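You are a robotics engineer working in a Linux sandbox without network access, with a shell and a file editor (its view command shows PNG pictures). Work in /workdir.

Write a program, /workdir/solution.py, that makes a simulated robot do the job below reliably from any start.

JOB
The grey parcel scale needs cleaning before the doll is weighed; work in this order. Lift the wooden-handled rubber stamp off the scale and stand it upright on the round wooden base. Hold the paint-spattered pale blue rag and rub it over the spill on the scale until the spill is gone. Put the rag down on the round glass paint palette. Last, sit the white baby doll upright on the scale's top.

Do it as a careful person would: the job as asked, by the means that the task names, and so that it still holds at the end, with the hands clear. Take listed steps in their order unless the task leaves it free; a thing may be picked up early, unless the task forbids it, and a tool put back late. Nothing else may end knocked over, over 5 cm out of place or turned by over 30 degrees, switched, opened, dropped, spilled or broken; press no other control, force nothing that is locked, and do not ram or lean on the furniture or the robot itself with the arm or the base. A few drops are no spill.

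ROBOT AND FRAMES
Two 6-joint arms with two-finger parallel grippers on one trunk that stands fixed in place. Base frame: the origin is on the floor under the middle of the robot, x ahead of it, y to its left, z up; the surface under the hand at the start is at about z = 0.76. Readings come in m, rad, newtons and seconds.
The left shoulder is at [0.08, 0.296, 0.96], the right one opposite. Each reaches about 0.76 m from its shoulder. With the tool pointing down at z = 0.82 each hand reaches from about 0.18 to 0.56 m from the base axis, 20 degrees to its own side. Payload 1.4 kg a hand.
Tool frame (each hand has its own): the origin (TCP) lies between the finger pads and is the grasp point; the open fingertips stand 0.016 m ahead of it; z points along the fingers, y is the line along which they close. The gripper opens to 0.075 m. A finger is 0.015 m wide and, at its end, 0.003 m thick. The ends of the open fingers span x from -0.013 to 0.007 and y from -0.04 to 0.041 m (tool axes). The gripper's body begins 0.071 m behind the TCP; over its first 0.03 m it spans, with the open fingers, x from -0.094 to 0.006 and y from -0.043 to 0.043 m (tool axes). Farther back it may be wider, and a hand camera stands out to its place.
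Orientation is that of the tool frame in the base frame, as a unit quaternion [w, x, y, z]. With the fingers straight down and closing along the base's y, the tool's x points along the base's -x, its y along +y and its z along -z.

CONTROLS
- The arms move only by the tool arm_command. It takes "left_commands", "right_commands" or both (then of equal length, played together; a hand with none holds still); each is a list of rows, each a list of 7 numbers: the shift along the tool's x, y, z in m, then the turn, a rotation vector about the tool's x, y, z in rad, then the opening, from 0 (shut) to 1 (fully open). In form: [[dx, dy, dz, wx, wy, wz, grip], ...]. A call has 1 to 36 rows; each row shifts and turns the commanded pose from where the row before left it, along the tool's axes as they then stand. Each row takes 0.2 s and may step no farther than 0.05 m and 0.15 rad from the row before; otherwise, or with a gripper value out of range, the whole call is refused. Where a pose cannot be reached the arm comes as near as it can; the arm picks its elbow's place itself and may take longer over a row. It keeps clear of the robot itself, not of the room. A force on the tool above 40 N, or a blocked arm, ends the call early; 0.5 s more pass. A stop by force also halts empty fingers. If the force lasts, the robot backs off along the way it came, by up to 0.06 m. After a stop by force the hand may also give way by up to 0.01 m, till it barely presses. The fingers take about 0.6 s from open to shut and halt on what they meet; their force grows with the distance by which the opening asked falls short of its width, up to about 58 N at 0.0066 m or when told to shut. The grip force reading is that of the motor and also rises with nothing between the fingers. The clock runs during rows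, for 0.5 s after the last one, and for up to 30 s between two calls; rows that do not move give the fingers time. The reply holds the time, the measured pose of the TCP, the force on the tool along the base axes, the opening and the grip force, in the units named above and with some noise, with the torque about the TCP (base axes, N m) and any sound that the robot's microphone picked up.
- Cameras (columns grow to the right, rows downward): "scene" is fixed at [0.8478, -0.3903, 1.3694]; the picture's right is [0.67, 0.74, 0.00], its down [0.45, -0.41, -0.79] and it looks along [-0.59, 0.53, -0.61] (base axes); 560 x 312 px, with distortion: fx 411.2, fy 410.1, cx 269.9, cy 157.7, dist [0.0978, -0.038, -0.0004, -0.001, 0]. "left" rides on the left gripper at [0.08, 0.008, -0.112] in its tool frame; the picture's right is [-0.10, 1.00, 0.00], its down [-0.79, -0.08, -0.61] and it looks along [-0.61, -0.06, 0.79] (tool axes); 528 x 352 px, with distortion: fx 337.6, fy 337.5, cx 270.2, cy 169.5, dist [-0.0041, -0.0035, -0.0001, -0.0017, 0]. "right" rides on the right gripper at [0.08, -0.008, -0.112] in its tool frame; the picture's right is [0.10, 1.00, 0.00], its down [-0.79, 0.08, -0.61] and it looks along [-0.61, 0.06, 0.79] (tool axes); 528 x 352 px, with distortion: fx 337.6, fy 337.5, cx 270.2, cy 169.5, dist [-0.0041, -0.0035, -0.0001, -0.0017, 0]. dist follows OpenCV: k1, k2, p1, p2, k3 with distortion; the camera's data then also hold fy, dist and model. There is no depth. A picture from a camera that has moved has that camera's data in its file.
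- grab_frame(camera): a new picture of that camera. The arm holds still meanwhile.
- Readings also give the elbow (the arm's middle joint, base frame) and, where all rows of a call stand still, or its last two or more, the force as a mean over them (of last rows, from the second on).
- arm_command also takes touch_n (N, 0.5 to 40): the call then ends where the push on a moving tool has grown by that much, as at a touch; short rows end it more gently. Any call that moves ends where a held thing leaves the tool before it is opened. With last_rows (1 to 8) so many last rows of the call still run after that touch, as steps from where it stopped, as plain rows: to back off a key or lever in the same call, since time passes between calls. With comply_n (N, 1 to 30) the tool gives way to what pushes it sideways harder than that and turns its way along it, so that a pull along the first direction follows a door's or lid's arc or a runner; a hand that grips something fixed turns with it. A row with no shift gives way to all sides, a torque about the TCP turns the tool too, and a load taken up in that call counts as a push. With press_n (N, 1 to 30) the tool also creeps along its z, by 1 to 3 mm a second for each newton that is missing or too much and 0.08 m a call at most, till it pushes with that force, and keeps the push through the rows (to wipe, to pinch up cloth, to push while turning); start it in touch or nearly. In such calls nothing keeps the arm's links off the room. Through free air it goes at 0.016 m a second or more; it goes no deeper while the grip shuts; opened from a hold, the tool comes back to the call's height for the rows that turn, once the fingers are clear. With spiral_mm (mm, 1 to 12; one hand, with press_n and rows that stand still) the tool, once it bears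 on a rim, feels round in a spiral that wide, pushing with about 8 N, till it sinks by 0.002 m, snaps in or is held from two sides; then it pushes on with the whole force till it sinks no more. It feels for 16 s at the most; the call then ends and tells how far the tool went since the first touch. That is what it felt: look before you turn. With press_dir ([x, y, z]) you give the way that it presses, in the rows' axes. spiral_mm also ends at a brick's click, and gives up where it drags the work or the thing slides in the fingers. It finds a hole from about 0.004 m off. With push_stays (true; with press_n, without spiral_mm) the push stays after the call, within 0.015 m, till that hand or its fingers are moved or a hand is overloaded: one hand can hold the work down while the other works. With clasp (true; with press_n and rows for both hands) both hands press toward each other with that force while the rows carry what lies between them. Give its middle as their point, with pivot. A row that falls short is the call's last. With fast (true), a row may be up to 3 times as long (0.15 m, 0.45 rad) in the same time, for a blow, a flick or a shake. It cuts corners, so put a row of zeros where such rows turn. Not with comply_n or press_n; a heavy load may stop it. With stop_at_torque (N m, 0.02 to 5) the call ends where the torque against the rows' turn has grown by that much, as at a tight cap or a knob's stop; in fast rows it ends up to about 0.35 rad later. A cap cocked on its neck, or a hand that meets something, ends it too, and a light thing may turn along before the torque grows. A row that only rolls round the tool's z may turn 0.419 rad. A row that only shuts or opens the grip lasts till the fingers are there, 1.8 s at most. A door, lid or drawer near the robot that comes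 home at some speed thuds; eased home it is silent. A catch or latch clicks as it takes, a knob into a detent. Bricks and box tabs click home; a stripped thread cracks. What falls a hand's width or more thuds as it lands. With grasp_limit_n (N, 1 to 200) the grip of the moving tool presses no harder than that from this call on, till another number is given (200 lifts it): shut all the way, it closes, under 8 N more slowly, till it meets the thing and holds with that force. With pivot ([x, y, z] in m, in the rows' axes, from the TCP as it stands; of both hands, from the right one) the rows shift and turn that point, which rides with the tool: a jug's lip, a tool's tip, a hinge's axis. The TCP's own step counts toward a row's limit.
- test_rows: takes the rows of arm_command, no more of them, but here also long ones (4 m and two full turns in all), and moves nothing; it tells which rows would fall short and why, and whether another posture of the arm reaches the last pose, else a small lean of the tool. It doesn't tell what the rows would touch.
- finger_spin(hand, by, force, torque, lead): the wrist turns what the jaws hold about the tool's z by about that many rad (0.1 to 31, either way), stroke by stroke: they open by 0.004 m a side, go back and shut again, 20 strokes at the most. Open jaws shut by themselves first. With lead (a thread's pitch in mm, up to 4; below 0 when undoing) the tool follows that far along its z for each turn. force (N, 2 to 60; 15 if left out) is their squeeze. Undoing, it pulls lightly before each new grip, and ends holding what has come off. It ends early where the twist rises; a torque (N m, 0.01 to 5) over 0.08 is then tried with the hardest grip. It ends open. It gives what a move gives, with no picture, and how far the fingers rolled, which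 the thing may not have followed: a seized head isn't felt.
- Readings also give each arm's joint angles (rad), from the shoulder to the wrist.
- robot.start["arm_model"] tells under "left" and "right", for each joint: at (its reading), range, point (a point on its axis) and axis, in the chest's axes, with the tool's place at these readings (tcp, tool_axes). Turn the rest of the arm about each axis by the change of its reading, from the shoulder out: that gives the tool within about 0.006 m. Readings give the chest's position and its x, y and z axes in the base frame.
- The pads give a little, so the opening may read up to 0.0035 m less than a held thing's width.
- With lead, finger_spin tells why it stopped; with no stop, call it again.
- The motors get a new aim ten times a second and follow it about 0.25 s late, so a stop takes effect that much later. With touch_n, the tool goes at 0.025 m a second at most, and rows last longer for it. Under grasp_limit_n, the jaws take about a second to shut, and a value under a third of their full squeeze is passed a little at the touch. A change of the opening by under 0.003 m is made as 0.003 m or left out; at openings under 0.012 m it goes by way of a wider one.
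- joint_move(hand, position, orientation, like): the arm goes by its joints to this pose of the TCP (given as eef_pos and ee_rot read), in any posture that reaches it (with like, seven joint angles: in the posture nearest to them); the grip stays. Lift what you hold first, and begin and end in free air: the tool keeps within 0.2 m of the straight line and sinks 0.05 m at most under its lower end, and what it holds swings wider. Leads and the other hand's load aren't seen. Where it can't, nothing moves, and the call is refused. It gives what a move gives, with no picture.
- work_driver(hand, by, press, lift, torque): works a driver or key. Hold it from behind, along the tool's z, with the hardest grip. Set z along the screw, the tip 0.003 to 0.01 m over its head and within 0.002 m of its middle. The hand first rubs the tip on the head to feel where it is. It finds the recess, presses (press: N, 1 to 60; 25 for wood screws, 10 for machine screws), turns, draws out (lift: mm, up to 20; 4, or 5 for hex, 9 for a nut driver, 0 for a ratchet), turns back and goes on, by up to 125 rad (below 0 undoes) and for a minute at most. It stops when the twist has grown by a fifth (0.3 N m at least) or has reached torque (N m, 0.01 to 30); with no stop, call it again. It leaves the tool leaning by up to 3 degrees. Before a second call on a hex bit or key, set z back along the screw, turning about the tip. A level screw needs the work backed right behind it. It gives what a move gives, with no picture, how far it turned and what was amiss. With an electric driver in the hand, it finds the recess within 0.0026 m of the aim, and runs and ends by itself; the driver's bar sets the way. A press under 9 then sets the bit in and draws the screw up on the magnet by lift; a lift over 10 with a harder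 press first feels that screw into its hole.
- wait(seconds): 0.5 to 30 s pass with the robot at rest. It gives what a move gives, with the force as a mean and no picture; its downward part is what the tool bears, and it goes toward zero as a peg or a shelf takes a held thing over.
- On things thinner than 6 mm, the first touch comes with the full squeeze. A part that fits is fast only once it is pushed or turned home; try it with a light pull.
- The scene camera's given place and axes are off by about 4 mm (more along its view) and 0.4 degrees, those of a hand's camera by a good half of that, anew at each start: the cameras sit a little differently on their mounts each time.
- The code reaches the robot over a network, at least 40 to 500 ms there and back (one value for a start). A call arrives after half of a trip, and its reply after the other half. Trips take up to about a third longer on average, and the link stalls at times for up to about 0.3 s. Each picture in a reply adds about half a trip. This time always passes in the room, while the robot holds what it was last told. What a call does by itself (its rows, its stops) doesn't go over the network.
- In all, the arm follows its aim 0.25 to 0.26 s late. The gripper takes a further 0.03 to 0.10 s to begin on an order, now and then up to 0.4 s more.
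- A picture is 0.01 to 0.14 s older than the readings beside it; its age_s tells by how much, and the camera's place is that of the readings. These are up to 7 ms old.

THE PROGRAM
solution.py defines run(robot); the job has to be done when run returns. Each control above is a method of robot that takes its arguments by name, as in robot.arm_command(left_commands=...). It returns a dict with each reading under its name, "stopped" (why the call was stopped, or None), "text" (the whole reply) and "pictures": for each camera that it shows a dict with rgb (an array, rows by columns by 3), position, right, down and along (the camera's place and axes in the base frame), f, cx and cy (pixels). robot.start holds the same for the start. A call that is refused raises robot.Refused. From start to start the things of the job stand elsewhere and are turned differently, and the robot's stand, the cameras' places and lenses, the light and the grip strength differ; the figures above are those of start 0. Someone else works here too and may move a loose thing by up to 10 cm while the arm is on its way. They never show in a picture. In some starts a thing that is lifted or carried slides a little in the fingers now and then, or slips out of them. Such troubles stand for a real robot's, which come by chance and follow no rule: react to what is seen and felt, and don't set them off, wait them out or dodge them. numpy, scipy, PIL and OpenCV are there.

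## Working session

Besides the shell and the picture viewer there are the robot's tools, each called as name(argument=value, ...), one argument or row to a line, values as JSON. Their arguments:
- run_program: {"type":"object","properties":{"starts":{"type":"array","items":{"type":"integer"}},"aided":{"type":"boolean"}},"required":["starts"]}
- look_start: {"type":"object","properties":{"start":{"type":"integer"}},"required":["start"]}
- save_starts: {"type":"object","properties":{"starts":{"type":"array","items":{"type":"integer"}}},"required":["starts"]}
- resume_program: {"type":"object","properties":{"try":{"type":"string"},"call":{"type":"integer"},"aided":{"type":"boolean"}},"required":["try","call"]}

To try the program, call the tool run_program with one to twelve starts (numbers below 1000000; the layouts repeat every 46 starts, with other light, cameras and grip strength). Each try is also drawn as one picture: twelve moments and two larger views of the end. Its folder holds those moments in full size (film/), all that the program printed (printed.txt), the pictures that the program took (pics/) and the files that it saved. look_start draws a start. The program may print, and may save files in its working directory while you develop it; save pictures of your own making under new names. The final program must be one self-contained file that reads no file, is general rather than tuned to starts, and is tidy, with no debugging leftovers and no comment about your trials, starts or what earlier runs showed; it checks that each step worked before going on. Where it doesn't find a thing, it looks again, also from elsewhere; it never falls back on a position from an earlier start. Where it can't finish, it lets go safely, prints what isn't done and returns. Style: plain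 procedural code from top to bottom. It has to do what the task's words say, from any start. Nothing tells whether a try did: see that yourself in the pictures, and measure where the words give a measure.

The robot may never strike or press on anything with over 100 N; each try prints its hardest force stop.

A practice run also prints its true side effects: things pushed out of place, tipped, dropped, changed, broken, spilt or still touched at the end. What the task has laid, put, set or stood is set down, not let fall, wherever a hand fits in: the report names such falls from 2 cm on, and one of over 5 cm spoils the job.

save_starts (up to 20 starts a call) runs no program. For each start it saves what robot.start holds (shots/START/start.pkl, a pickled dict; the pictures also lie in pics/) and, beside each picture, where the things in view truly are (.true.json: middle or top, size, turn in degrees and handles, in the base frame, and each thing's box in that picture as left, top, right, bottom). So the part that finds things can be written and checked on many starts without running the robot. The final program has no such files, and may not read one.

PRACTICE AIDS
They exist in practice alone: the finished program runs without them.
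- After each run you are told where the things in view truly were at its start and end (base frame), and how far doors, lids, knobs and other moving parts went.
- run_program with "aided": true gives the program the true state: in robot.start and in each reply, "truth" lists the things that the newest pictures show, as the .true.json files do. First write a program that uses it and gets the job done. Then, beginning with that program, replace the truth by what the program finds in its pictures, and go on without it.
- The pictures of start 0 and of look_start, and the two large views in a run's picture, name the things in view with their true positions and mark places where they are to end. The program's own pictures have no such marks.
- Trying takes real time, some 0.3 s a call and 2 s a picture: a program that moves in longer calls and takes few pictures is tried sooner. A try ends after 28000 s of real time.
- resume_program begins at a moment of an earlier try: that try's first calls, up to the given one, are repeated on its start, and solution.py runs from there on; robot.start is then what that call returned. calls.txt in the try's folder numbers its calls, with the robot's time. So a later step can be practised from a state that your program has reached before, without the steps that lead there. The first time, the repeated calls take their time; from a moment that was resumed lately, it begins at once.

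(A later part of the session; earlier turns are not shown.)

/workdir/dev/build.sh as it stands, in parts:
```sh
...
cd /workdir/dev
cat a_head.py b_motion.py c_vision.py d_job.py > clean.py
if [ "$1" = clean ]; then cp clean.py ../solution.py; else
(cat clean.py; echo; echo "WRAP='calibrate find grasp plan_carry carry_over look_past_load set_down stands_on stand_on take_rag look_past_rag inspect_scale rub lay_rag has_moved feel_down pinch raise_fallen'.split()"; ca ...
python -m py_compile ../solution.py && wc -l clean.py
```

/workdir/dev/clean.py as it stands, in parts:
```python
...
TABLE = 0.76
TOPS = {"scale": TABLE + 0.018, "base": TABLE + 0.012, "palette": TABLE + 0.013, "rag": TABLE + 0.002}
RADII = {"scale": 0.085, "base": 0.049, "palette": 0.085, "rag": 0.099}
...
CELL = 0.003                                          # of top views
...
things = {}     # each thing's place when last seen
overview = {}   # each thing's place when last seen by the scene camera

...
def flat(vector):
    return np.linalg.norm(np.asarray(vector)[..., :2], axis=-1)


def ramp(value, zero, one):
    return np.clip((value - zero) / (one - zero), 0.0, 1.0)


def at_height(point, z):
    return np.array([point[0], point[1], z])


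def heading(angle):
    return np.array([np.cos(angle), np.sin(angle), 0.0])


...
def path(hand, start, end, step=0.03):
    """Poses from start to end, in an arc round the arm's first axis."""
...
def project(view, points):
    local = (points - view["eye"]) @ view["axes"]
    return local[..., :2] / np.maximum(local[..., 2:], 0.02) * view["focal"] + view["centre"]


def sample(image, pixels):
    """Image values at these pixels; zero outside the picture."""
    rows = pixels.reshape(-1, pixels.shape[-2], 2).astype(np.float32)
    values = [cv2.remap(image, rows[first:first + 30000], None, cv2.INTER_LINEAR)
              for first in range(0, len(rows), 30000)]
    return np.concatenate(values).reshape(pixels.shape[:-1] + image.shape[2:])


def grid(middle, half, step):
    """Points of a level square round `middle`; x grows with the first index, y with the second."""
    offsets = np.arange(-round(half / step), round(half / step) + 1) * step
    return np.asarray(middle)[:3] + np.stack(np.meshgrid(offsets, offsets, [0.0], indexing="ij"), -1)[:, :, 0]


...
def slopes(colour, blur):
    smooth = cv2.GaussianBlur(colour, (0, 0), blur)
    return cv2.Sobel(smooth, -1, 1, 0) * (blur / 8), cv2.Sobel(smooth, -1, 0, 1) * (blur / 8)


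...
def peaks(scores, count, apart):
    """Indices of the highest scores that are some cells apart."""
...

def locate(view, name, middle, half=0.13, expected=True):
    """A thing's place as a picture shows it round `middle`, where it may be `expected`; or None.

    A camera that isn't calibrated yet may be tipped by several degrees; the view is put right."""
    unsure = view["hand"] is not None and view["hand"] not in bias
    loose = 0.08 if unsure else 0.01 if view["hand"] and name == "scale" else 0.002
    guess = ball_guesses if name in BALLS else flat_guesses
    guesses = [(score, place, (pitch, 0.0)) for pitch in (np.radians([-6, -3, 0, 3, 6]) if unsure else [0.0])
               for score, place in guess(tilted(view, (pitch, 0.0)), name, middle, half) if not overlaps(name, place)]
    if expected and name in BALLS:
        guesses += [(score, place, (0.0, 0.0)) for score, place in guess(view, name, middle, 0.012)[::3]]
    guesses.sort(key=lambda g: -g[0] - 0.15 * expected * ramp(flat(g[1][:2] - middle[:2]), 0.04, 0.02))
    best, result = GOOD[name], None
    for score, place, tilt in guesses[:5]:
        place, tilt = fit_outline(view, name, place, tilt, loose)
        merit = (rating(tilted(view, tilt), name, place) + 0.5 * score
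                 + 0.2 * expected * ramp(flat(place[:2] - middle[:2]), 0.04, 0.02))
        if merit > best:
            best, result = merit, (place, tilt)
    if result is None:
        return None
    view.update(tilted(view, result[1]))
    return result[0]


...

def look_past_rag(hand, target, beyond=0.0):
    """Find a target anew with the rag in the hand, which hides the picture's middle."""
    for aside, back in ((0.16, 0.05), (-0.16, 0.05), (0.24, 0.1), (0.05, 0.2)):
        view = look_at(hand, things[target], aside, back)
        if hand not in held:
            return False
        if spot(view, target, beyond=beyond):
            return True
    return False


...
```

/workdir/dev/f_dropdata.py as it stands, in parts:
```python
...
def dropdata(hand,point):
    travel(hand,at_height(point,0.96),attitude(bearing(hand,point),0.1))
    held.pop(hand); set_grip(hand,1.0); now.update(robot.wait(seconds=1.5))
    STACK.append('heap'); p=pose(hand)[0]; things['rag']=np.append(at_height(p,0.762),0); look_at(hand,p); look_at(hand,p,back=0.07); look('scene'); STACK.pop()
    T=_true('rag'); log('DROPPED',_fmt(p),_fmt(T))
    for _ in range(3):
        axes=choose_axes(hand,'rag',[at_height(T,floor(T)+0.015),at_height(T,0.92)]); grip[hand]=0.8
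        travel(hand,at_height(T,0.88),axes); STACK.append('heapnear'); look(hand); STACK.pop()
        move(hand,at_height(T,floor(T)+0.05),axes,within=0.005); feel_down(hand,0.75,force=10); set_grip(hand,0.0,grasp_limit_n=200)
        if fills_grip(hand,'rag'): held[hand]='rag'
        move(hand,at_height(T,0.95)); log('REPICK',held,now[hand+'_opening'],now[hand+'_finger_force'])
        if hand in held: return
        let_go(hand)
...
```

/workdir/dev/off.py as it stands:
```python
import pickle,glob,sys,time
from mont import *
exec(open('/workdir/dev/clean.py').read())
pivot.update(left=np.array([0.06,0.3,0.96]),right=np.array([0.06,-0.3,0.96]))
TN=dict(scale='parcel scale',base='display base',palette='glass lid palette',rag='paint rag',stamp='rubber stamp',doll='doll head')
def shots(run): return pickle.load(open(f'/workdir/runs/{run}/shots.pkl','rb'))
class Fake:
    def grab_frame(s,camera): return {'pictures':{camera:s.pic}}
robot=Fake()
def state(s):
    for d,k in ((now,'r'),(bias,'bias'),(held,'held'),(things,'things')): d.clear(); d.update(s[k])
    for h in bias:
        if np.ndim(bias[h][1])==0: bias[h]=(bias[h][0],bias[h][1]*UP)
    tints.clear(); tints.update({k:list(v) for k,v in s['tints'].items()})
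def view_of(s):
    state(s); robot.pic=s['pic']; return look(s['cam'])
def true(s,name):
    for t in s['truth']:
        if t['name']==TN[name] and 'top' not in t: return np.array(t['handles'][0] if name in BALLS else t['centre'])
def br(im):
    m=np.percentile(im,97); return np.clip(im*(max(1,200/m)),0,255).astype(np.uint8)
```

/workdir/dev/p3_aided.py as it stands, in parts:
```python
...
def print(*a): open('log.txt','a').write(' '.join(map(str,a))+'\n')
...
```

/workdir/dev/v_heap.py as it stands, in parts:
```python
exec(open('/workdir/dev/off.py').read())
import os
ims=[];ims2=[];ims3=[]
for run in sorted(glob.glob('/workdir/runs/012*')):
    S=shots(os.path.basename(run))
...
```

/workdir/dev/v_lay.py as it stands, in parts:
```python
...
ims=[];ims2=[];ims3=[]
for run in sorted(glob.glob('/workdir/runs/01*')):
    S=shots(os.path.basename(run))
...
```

View /workdir/dev/m1.png

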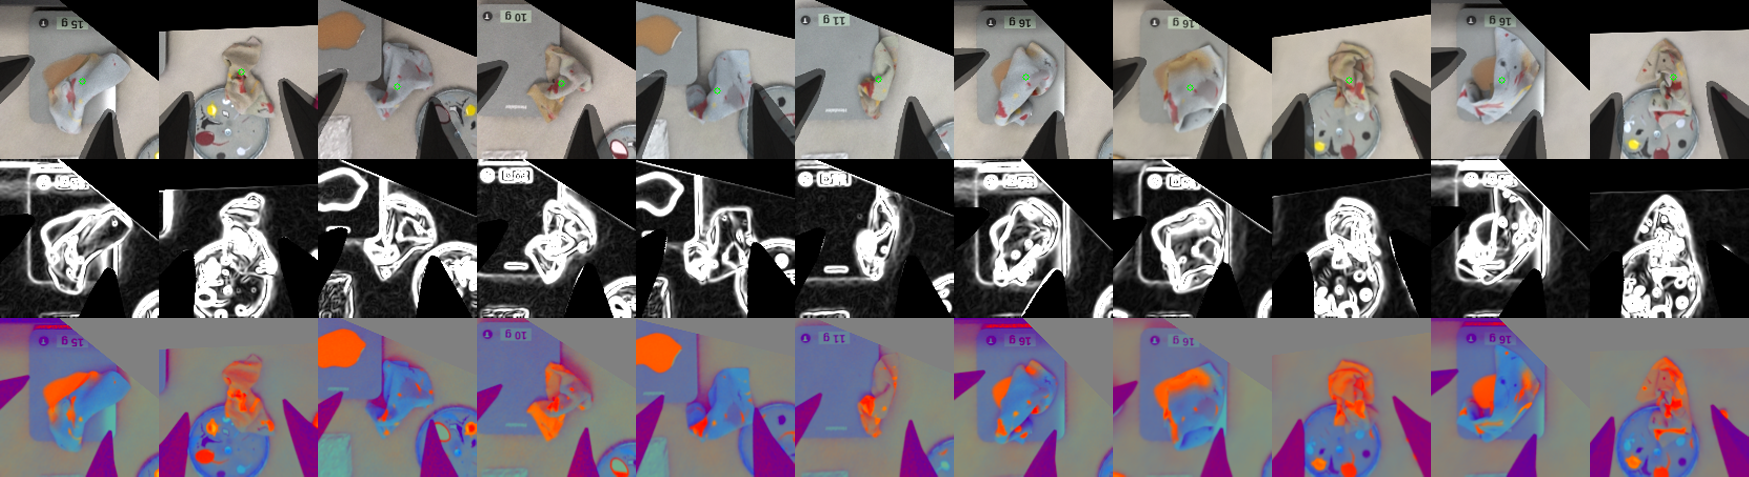

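```bash
cd /workdir/dev; cat > ed.py <<'E'
def sub(f,a,b):
    s=open(f).read(); assert s.count(a)==1,(f,a,s.count(a)); open(f,'w').write(s.replace(a,b))
def between(f,a,b,new):
    s=open(f).read(); i=s.index(a); j=s.index(b,i) if b else len(s); open(f,'w').write(s[:i]+new+s[j:])
A,B,C,D,Z='a_head.py','b_motion.py','c_vision.py','d_job.py','z_log.py'
E
python - <<'E'
from ed import *
sub(A,'''overview = {}''','''pinched = set() # the rag, once it no longer lies flat
overview = {}''')
sub(C,'def locate(','''def bare_glass(cells, colour):
    """Which cells of a top view show the palette itself."""
    if "palette" not in things:
        return np.zeros(cells.shape[:-1], bool)
    return (flat(cells - things["palette"][:3]) < RADII["palette"] + 0.012) & (colour[..., 1] < -0.05)


def locate_heap(view, middle, half):
    """The place of the crumpled rag, a patch full of folds with a few red spatters; or None."""
    cells = grid(at_height(middle, TABLE + 0.025), half + 0.05, CELL)
    pixels = project(view, cells)
    colour = sample(cv2.blur(view["colour"], (3, 3)), pixels)
    clear = cv2.erode(sample(view["clear"], pixels), np.ones((5, 5))) > 0.9
    across, down = slopes(colour, 0.8)
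    folds = ramp(np.sqrt((across ** 2 + down ** 2).sum(2)), 0.004, 0.012) * clear
    glass = cv2.morphologyEx(bare_glass(cells, colour).astype(np.uint8), cv2.MORPH_CLOSE, np.ones((7, 7)))
    red = cv2.blur(((colour[..., 2] < -0.15) & clear).astype(np.float32), (35, 35))
    scores = cv2.GaussianBlur(folds * (1 - 0.6 * glass), (0, 0), 7) * ramp(red, 0, 0.004) * ramp(red, 0.3, 0.2)
    best = peaks(scores - 0.3 * (flat(cells - middle[:3]) / half) ** 2, 1, 1)[0]
    return np.append(at_height(cells[best], TOPS["rag"]), 0.0) if scores[best] > 0.55 else None


def locate(''')
sub(C,'''    unsure = view["hand"] is not None''','''    if name in pinched:
        return locate_heap(view, middle, half)
    unsure = view["hand"] is not None''')
E
./build.sh; cat > t_heap.py <<'E'
exec(open('/workdir/dev/off.py').read())
import os
rng=np.random.default_rng(0)
src=open('clean.py').read(); i=src.index('def locate_heap'); exec(src[i:src.index('def locate(')].replace("    return np.append(at_height(cells[best]","    SC.append(scores[best])\n    return np.append(at_height(cells[best]"))
SC=[]
for run in sorted(glob.glob('/workdir/runs/01*')):
    S=shots(os.path.basename(run))
    for i,s in enumerate(S):
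        if s['cam']=='left' and (s['tag'].endswith('heap') and not S[i-1]['tag'].endswith('heap') or s['tag'].endswith('heapnear') or s['tag']=='lay_rag'):
            v=view_of(s); T=true(s,'rag'); out=[]; SC.clear()
            for k in range(6):
                p=locate_heap(v,T+0.06*heading(k*1.05)*(k>0),0.13); out.append(None if p is None else int(1e3*flat(p[:3]-T)))
            print(os.path.basename(run),i,s['tag'][-8:],out,np.round([min(SC),max(SC)],2))
neg=[]
for run in sorted(glob.glob('/workdir/runs/012*')):
    S=shots(os.path.basename(run))
    for i,s in enumerate(S):
        if s['cam']=='left' and 'palette' in s['things'] and (s['tag']=='find' or s['tag'].endswith('look_past_rag')):
            v=view_of(s); SC.clear(); p=locate_heap(v,np.array([0.4,0.25,0.76]),0.27); neg.append((round(float(SC[0]),2),None if p is None else p[:2].round(2).tolist()))
print(sorted(neg,key=lambda x:-x[0])[:12])
E
python t_heap.py
```

```text
1046 clean.py
010_start1 26 lay_rag [6, 19, 15, 24, 15, 6] [0.95 0.96]
010_start14 33 lay_rag [4, 19, 17, 30, 24, 7] [0.97 0.99]
011_start460008 25 lay_rag [15, 24, 23, 30, 23, 24] [0.88 0.9 ]
011_start46006 25 lay_rag [3, 4, 23, 28, 11, 14] [0.93 0.94]
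011_start470 27 lay_rag [4, 18, 20, 21, 7, 18] [0.95 0.97]
011_start920009 34 lay_rag [12, 25, 5, 18, 16, 18] [0.93 0.95]
011_start92007 36 lay_rag [24, 31, 20, 42, 18, 30] [0.88 0.93]
011_start931 26 lay_rag [4, 19, 6, 17, 24, 16] [0.91 0.93]
012_start46006 19 heap [6, 15, 22, 21, 25, 35] [0.97 0.98]
012_start46006 22 heapnear [21, 19, 14, 19, 24, 32] [0.94 0.95]
012_start46006 35 heap [4, 24, 15, 21, 9, 13] [0.97 0.98]
012_start46006 38 heapnear [18, 22, 16, 12, 13, 22] [0.94 0.95]
012_start46006 41 lay_rag [21, 33, 26, 23, 29, 30] [0.92 0.93]
012_start4604 20 heap [10, 34, 43, 49, 19, 22] [0.95 0.96]
012_start4604 23 heapnear [19, 20, 14, 18, 31, 24] [0.91 0.94]
012_start4604 28 heap [0, 16, 32, 36, 10, 34] [0.98 0.98]
012_start4604 31 heapnear [16, 15, 10, 15, 20, 26] [0.95 0.96]
012_start4604 34 lay_rag [18, 7, 25, 33, 29, 2] [0.89 0.91]
012_start462 29 heap [22, 18, 11, 20, 25, 30] [0.93 0.95]
012_start462 32 heapnear [39, 33, 32, 38, 42, 42] [0.87 0.89]
012_start462 37 heap [12, 19, 21, 28, 5, 29] [0.92 0.94]
012_start462 40 heapnear [18, 20, 14, 13, 18, 27] [0.91 0.92]
012_start462 43 lay_rag [15, 22, 22, 28, 20, 19] [0.86 0.88]
012_start470 21 heap [27, 46, 43, 39, 23, 53] [0.94 0.98]
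012_start470 24 heapnear [21, 27, 24, 18, 38, 60] [0.75 0.84]
012_start9205 19 heap [19, 45, 50, 39, 30, 30] [0.94 0.97]
012_start9205 22 heapnear [19, 22, 11, 18, 25, 25] [0.91 0.93]
012_start9205 27 heap [12, 19, 24, 30, 23, 2] [0.97 0.99]
012_start9205 30 heapnear [15, 19, 18, 12, 12, 15] [0.91 0.92]
012_start9205 33 lay_rag [13, 15, 17, 22, 15, 11] [0.92 0.93]
012_start923 21 heap [24, 49, 49, 33, 36, 47] [0.96 0.98]
012_start923 24 heapnear [20, 20, 14, 13, 33, 49] [0.88 0.9 ]
012_start923 33 heap [6, 24, 6, 24, 24, 15] [0.96 0.97]
012_start923 36 heapnear [18, 21, 15, 12, 16, 19] [0.92 0.93]
012_start923 39 lay_rag [18, 42, 17, 30, 27, 22] [0.88 0.9 ]
[(0.77, [0.5, 0.5]), (0.76, [0.46, 0.44]), (0.74, [0.5, 0.5]), (0.73, [0.41, 0.33]), (0.73, [0.62, 0.35]), (0.69, [0.46, 0.49]), (0.67, [0.46, 0.49]), (0.67, [0.46, 0.49]), (0.66, [0.54, 0.42]), (0.66, [0.45, 0.42]), (0.62, [0.46, 0.33]), (0.61, [0.52, 0.28])]
```

```bash
cd /workdir/dev && cat build.sh && wc -l *.py && cat a_head.py b_motion.py
```

```text
#!/bin/bash
cd /workdir/dev
cat a_head.py b_motion.py c_vision.py d_job.py > clean.py
if [ "$1" = clean ]; then cp clean.py ../solution.py; else
(cat clean.py; echo; echo "WRAP='calibrate find grasp plan_carry carry_over look_past_load set_down stands_on stand_on take_rag look_past_rag inspect_scale rub lay_rag has_moved feel_down pinch raise_fallen'.split()"; cat z_log.py; [ -n "$1" ] && cat $1) > ../solution.py; fi
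python -m py_compile ../solution.py && wc -l clean.py
    64 a_head.py
   219 b_motion.py
   372 c_vision.py
  1046 clean.py
   391 d_job.py
    15 data.py
     5 ed.py
    23 f_dropdata.py
    22 geo.py
    77 gt.py
     8 gtall.py
    32 kin.py
    45 lib0.py
    16 mont.py
    21 off.py
   228 p1_motion.py
   297 p2_vision.py
   116 p3_aided.py
     6 pick.py
   243 q1_motion.py
    10 show.py
    22 stats.py
    17 t_cal.py
    13 t_col.py
    34 t_det.py
    16 t_err.py
    36 t_feat.py
    20 t_heap.py
    19 t_over.py
    23 t_place.py
    19 t_size.py
    10 t_spill.py
    19 t_vis.py
    14 v_ball.py
    13 v_heap.py
    15 v_lay.py
    73 z_log.py
  3619 total
"""Clean the parcel scale and sit the doll on it.

Order of work: stamp from the scale to the wooden base, wipe the spill with the rag,
rag to the palette, doll onto the scale.  Lengths are in metres, in the base frame.
A thing's place is (x, y, z, yaw): that of its top, or of the stamp's knob or the doll's head.
"""
import functools
import itertools

import cv2
import numpy as np
from scipy.optimize import least_squares
from scipy.spatial.transform import Rotation

UP = np.array([0.0, 0.0, 1.0])
HANDS = ("left", "right")

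# The flat things.
TABLE = 0.76
TOPS = {"scale": TABLE + 0.018, "base": TABLE + 0.012, "palette": TABLE + 0.013, "rag": TABLE + 0.002}
RADII = {"scale": 0.085, "base": 0.049, "palette": 0.085, "rag": 0.099}
SYMMETRY = {"scale": 2 * np.pi, "rag": np.pi / 2}
SCALE_HALF = np.array([0.110, 0.085])
PAN = np.array([0.018, 0.0, 0.0])                     # middle of the weighing top, in the scale's axes
DISPLAY, BUTTON = (-0.085, 0.0), (-0.086, -0.054)

# The tall things are held by a ball: the stamp's knob, the doll's head.
BALLS = {"stamp": 0.0155, "doll": 0.0285}
OVALS = {"stamp": (0.0155, 0.0155, 0.0155), "doll": (0.030, 0.0268, 0.029)}
STANDS = {"stamp": 0.061, "doll": 0.100}              # the ball's middle over the thing's foot
NECKS = {"stamp": 0.2, "doll": 0.35}                  # radii under that middle where the neck begins
# What hangs under the TCP when a thing is held, as rings: (radius, height).
LOADS = {"stamp": [(0.015, 0.012), (0.035, -0.04), (0.035, -0.061)],
         "doll": [(0.028, 0.015), (0.065, -0.04), (0.075, -0.1)],
         "rag": [(0.03, 0.0), (0.045, -0.06), (0.045, -0.125)]}

# Where a hand that holds one of them sees its target from: so far short of it, so far beside it.
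OUTLOOKS = {"stamp": [(0.10, 0.13), (0.05, 0.12), (0.15, 0.17)], "doll": [(0.15, 0.09), (0.20, 0.12), (0.11, 0.07)]}

# Vision.
CELL = 0.003                                          # of top views
FAINT_EDGE = 0.01
TRUST = {"scale": 60, "base": 8, "palette": 8, "rag": 2, "stamp": 12, "doll": 5}   # weight of an outline
GOOD = {"scale": 0.7, "base": 0.82, "palette": 0.75, "rag": 0.55, "stamp": 0.92, "doll": 0.72}

# The robot.
TRAVEL_HEIGHT = 0.945                                 # the whole hand is higher than the doll here
SLAB_FRONT, SLAB_TOP = 0.16, 0.855                    # of the slab that carries the arms
WRIST = np.array([-0.044, 0.0, -0.240])               # the wrist's pitch joint, in tool axes
REACH = 0.5                                           # from shoulder to wrist, short of a stretched arm
LEANS = np.radians([0, 8, 16, 22, 28, 34, 40, 46, 52, 58, -10, -20])
TWISTS = (0.0, 0.3, -0.3, 0.6, -0.6, 0.9, -0.9)       # of the hand against the arm's heading
MARGINS = (0.018, 0.003)                              # room wanted, room needed

robot = None
now = {}        # newest readings
grip = {}       # opening last asked of each hand
held = {}       # what each hand holds
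pivot = {}      # each arm's upright first axis
bias = {}       # each calibrated hand's true axes in its read axes, and its true place less the read one
tints = {}      # the table's colour in each camera's pictures
things = {}     # each thing's place when last seen
pinched = set() # the rag, once it no longer lies flat
overview = {}   # each thing's place when last seen by the scene camera


# ---------------------------------------------------------------- geometry

def turn(vector):
    return Rotation.from_rotvec(vector).as_matrix()


def flat(vector):
    return np.linalg.norm(np.asarray(vector)[..., :2], axis=-1)


def ramp(value, zero, one):
    return np.clip((value - zero) / (one - zero), 0.0, 1.0)


def at_height(point, z):
    return np.array([point[0], point[1], z])


def heading(angle):
    return np.array([np.cos(angle), np.sin(angle), 0.0])


def attitude(yaw, lean):
    """Tool axes: fingers down, then leaning toward the heading yaw."""
    return turn([0, 0, yaw]) @ turn([0, -lean, 0]) @ np.diag([-1.0, 1.0, -1.0])


def bearing(hand, point):
    """Heading of a point as seen from the arm's first axis."""
    return np.arctan2(point[1] - pivot[hand][1], point[0] - pivot[hand][0])


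def polar(hand, distance, angle, z):
    return at_height(pivot[hand] + distance * heading(angle), z)


def on_scale(points):
    """From the scale's axes to the base frame."""
    return things["scale"][:3] + points @ turn([0, 0, things["scale"][3]]).T


def floor(points):
    """Height of the surface under these points."""
    height = np.full(points.shape[:-1], TABLE)
    if "scale" in things:
        local = (points - things["scale"][:3]) @ turn([0, 0, things["scale"][3]])
        height = np.where((abs(local[..., :2]) < SCALE_HALF).all(-1), TOPS["scale"], height)
    if "base" in things:
        height = np.where(flat(points - things["base"][:3]) < RADII["base"], TOPS["base"], height)
    return height


def load_points(name):
    return np.array([at_height(radius * heading(k * np.pi / 6), z) for radius, z in LOADS[name] for k in range(12)])


# ---------------------------------------------------------------- moving the arms

def read_pose(hand):
    w, x, y, z = now[hand + "_ee_rot"]
    return np.array(now[hand + "_eef_pos"]), Rotation.from_quat([x, y, z, w]).as_matrix()


def pose(hand):
    """The tool's pose, freed of the error that its camera has shown."""
    (point, axes), (spin, shift) = read_pose(hand), bias.get(hand, (np.eye(3), 0.0))
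    return point + shift, axes @ spin


def as_read(hand, point, axes):
    spin, shift = bias.get(hand, (np.eye(3), 0.0))
    return point - shift, axes @ spin.T


def path(hand, start, end, step=0.03):
    """Poses from start to end, in an arc round the arm's first axis."""
    (p0, axes0), (p1, axes1) = start, end
    a0, a1 = bearing(hand, p0), bearing(hand, p1)
    r0, r1 = flat(p0 - pivot[hand]), flat(p1 - pivot[hand])
    twist = Rotation.from_matrix(axes0.T @ turn([0, 0, a0 - a1]) @ axes1).as_rotvec()
    length = np.linalg.norm([r1 - r0, (a1 - a0) * max(r0, r1), p1[2] - p0[2]])
    count = int(max(length / step, (np.linalg.norm(twist) + abs(a1 - a0)) / 0.13)) + 1
    return [(polar(hand, r0 + t * (r1 - r0), a0 + t * (a1 - a0), p0[2] + t * (p1[2] - p0[2])),
             turn([0, 0, t * (a1 - a0)]) @ axes0 @ turn(t * twist)) for t in np.arange(1, count + 1) / count]


def path_through(hand, stops, step=0.03):
    return [p for start, end in zip([pose(hand)] + stops, stops) for p in path(hand, start, end, step)]


def rows_through(hand, poses):
    poses = [as_read(hand, *p) for p in poses]
    rows = []
    for (p0, axes0), (p1, axes1) in zip([read_pose(hand)] + poses, poses):
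        spin = Rotation.from_matrix(axes0.T @ axes1).as_rotvec()
        rows.append([float(v) for v in (*axes0.T @ (p1 - p0), *spin, grip[hand])])
    return rows


def fills_grip(hand, name):
    """Whether the shut fingers stand as far apart as they do with this thing between them."""
    opening = now[hand + "_opening"]
    return abs(opening - 2 * BALLS[name]) < 0.4 * BALLS[name] + 0.002 if name in BALLS else opening > 0.001


def play(hand, rows, **options):
    """Run rows.  Returns whether they ran to their end without anything leaving the fingers."""
    for first in range(0, len(rows), 36):
        now.update(robot.arm_command(**{hand + "_commands": rows[first:first + 36]}, **options))
        stopped = now["stopped"]
        if stopped and hand in held:
            now.update(robot.wait(seconds=1.5))
        if hand in held and not fills_grip(hand, held[hand]):
            name = held.pop(hand)
            things[name] = np.append(at_height(pose(hand)[0], things[name][2]), 0.0)
            return False
        if stopped:
            return False
    return True


def move(hand, point, axes=None, step=0.03, within=None):
    """Move the tool; with `within`, make up for the soft joints till it is that near."""
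    goal = (np.array(point[:3]), pose(hand)[1] if axes is None else axes)
    for _ in range(4):
        if not play(hand, rows_through(hand, path_through(hand, [goal], step))):
            return False
        if within is None or not within < np.linalg.norm(pose(hand)[0] - goal[0]) < 0.04:
            break
    return True


def nudge(hand, shift):
    """Shift the commanded pose by a small vector of the base frame."""
    return play(hand, [[float(v) for v in (*read_pose(hand)[1].T @ shift, 0, 0, 0, grip[hand])]])


def set_grip(hand, opening, **options):
    grip[hand] = opening
    play(hand, [[0, 0, 0, 0, 0, 0, opening]], **options)


def travel(hand, point, axes, within=None):
    """Go to a pose by way of the height at which the hand clears everything."""
    if pose(hand)[0][2] < TRAVEL_HEIGHT - 0.012:
        if not move(hand, at_height(pose(hand)[0], TRAVEL_HEIGHT), within=0.012):
            return False
    if point[2] < TRAVEL_HEIGHT - 0.012 and not move(hand, at_height(point, TRAVEL_HEIGHT), axes, step=0.04):
        return False
    return move(hand, point, axes, step=0.04, within=within)


def park(hand):
    """Take the hand up and out to its own side."""
    side = 0.7 * np.sign(pivot[hand][1])
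    point = polar(hand, 0.22, side, TRAVEL_HEIGHT if hand in held else 0.98)
    return np.linalg.norm(pose(hand)[0] - point) < 0.03 or travel(hand, point, attitude(side, 0.0))


def feel_down(hand, lowest, force=6.0):
    """Lower the tool in small steps till it stands still and presses with `force`.

    Friction in the joints shows both as force and as short stalls, so both signs are needed.
    Returns whether the tool met something above `lowest`."""
    if not nudge(hand, -0.01 * UP):
        return False
    heights = [pose(hand)[0][2]]
    while heights[-1] > lowest and nudge(hand, -0.003 * UP):
        heights.append(pose(hand)[0][2])
        stalled = np.sum(np.array(heights) < heights[-1] + 0.0025) - 1
        push = now[hand + "_wrist_force"][2]
        if stalled >= force / 1.2 or (stalled >= 2 and push > force) or push > force + 8:
            return True
    return False


# ---------------------------------------------------------------- choosing how to hold the hand

def hand_points(opening):
    """Points on the outside of the gripper and its camera, in tool axes."""
    points = [(x, y, z) for x in (-0.094, -0.044, 0.006) for y in (-0.045, 0, 0.045) for z in (-0.071, -0.1)]
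    points += [(x, y, z) for x in (0.06, 0.1) for y in (-0.03, 0, 0.03) for z in (-0.095, -0.135)]
    points += [(0.03, 0, -0.12), (-0.01, 0, -0.17), (0.0, 0, -0.24)]
    finger = [(0, 0.003, 0.016), (0, 0.008, -0.015), (0, 0.025, -0.05), (-0.05, 0.012, -0.035)]
    return np.array(points + [(x, side * (y + opening / 2), z) for x, y, z in finger for side in (-1, 1)])


def room(hand, name, poses):
    """Least room of a hand at work on one thing: to the slab, the other tall things and the end of its reach."""
    shape = hand_points(now[hand + "_opening"] if hand in held else 0.075)
    points = np.vstack([point + shape @ axes.T for point, axes in poses]
                       + [point + load_points(name) for point, _ in poses if held.get(hand) in BALLS])
    wrists = np.array([point + axes @ WRIST - pivot[hand] for point, axes in (as_read(hand, *p) for p in poses)])
    gaps = [REACH - np.hypot(flat(wrists) - 0.02, wrists[:, 2]),
            np.maximum(points[:, 0] - SLAB_FRONT, points[:, 2] - SLAB_TOP)]
    for other in BALLS.keys() & things.keys() - {name}:
        ball, radius, foot = things[other][:3], BALLS[other], LOADS[other][-1][0]
        for wide, top in ((radius + 0.004, radius + 0.003), (foot, -0.03)):
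            gaps.append(np.maximum(flat(points - ball) - wide, points[:, 2] - ball[2] - top))
    return np.concatenate(gaps).min()


def feasible(hand, poses):
    """Whether the arm, coming from above, gets to these poses."""
    angle = bearing(hand, poses[0][0])
    entry = (polar(hand, 0.3, angle, TRAVEL_HEIGHT), attitude(angle, 0.2))
    return "short" not in robot.test_rows(**{hand + "_commands": rows_through(hand, [entry] + poses)})["text"]


def choose_axes(hand, name, points, leans=LEANS, back=0.0, margins=MARGINS):
    """The first tool axes that suit these points and a spot `back` behind the first of them, or None."""
    for margin, lean, twist in itertools.product(margins, leans, TWISTS):
        axes = attitude(bearing(hand, points[0]) + twist, lean)
        poses = [(point, axes) for point in [points[0] - back * axes[:, 2], *points]]
        if room(hand, name, poses) > margin and feasible(hand, poses):
            return axes
    return None
```

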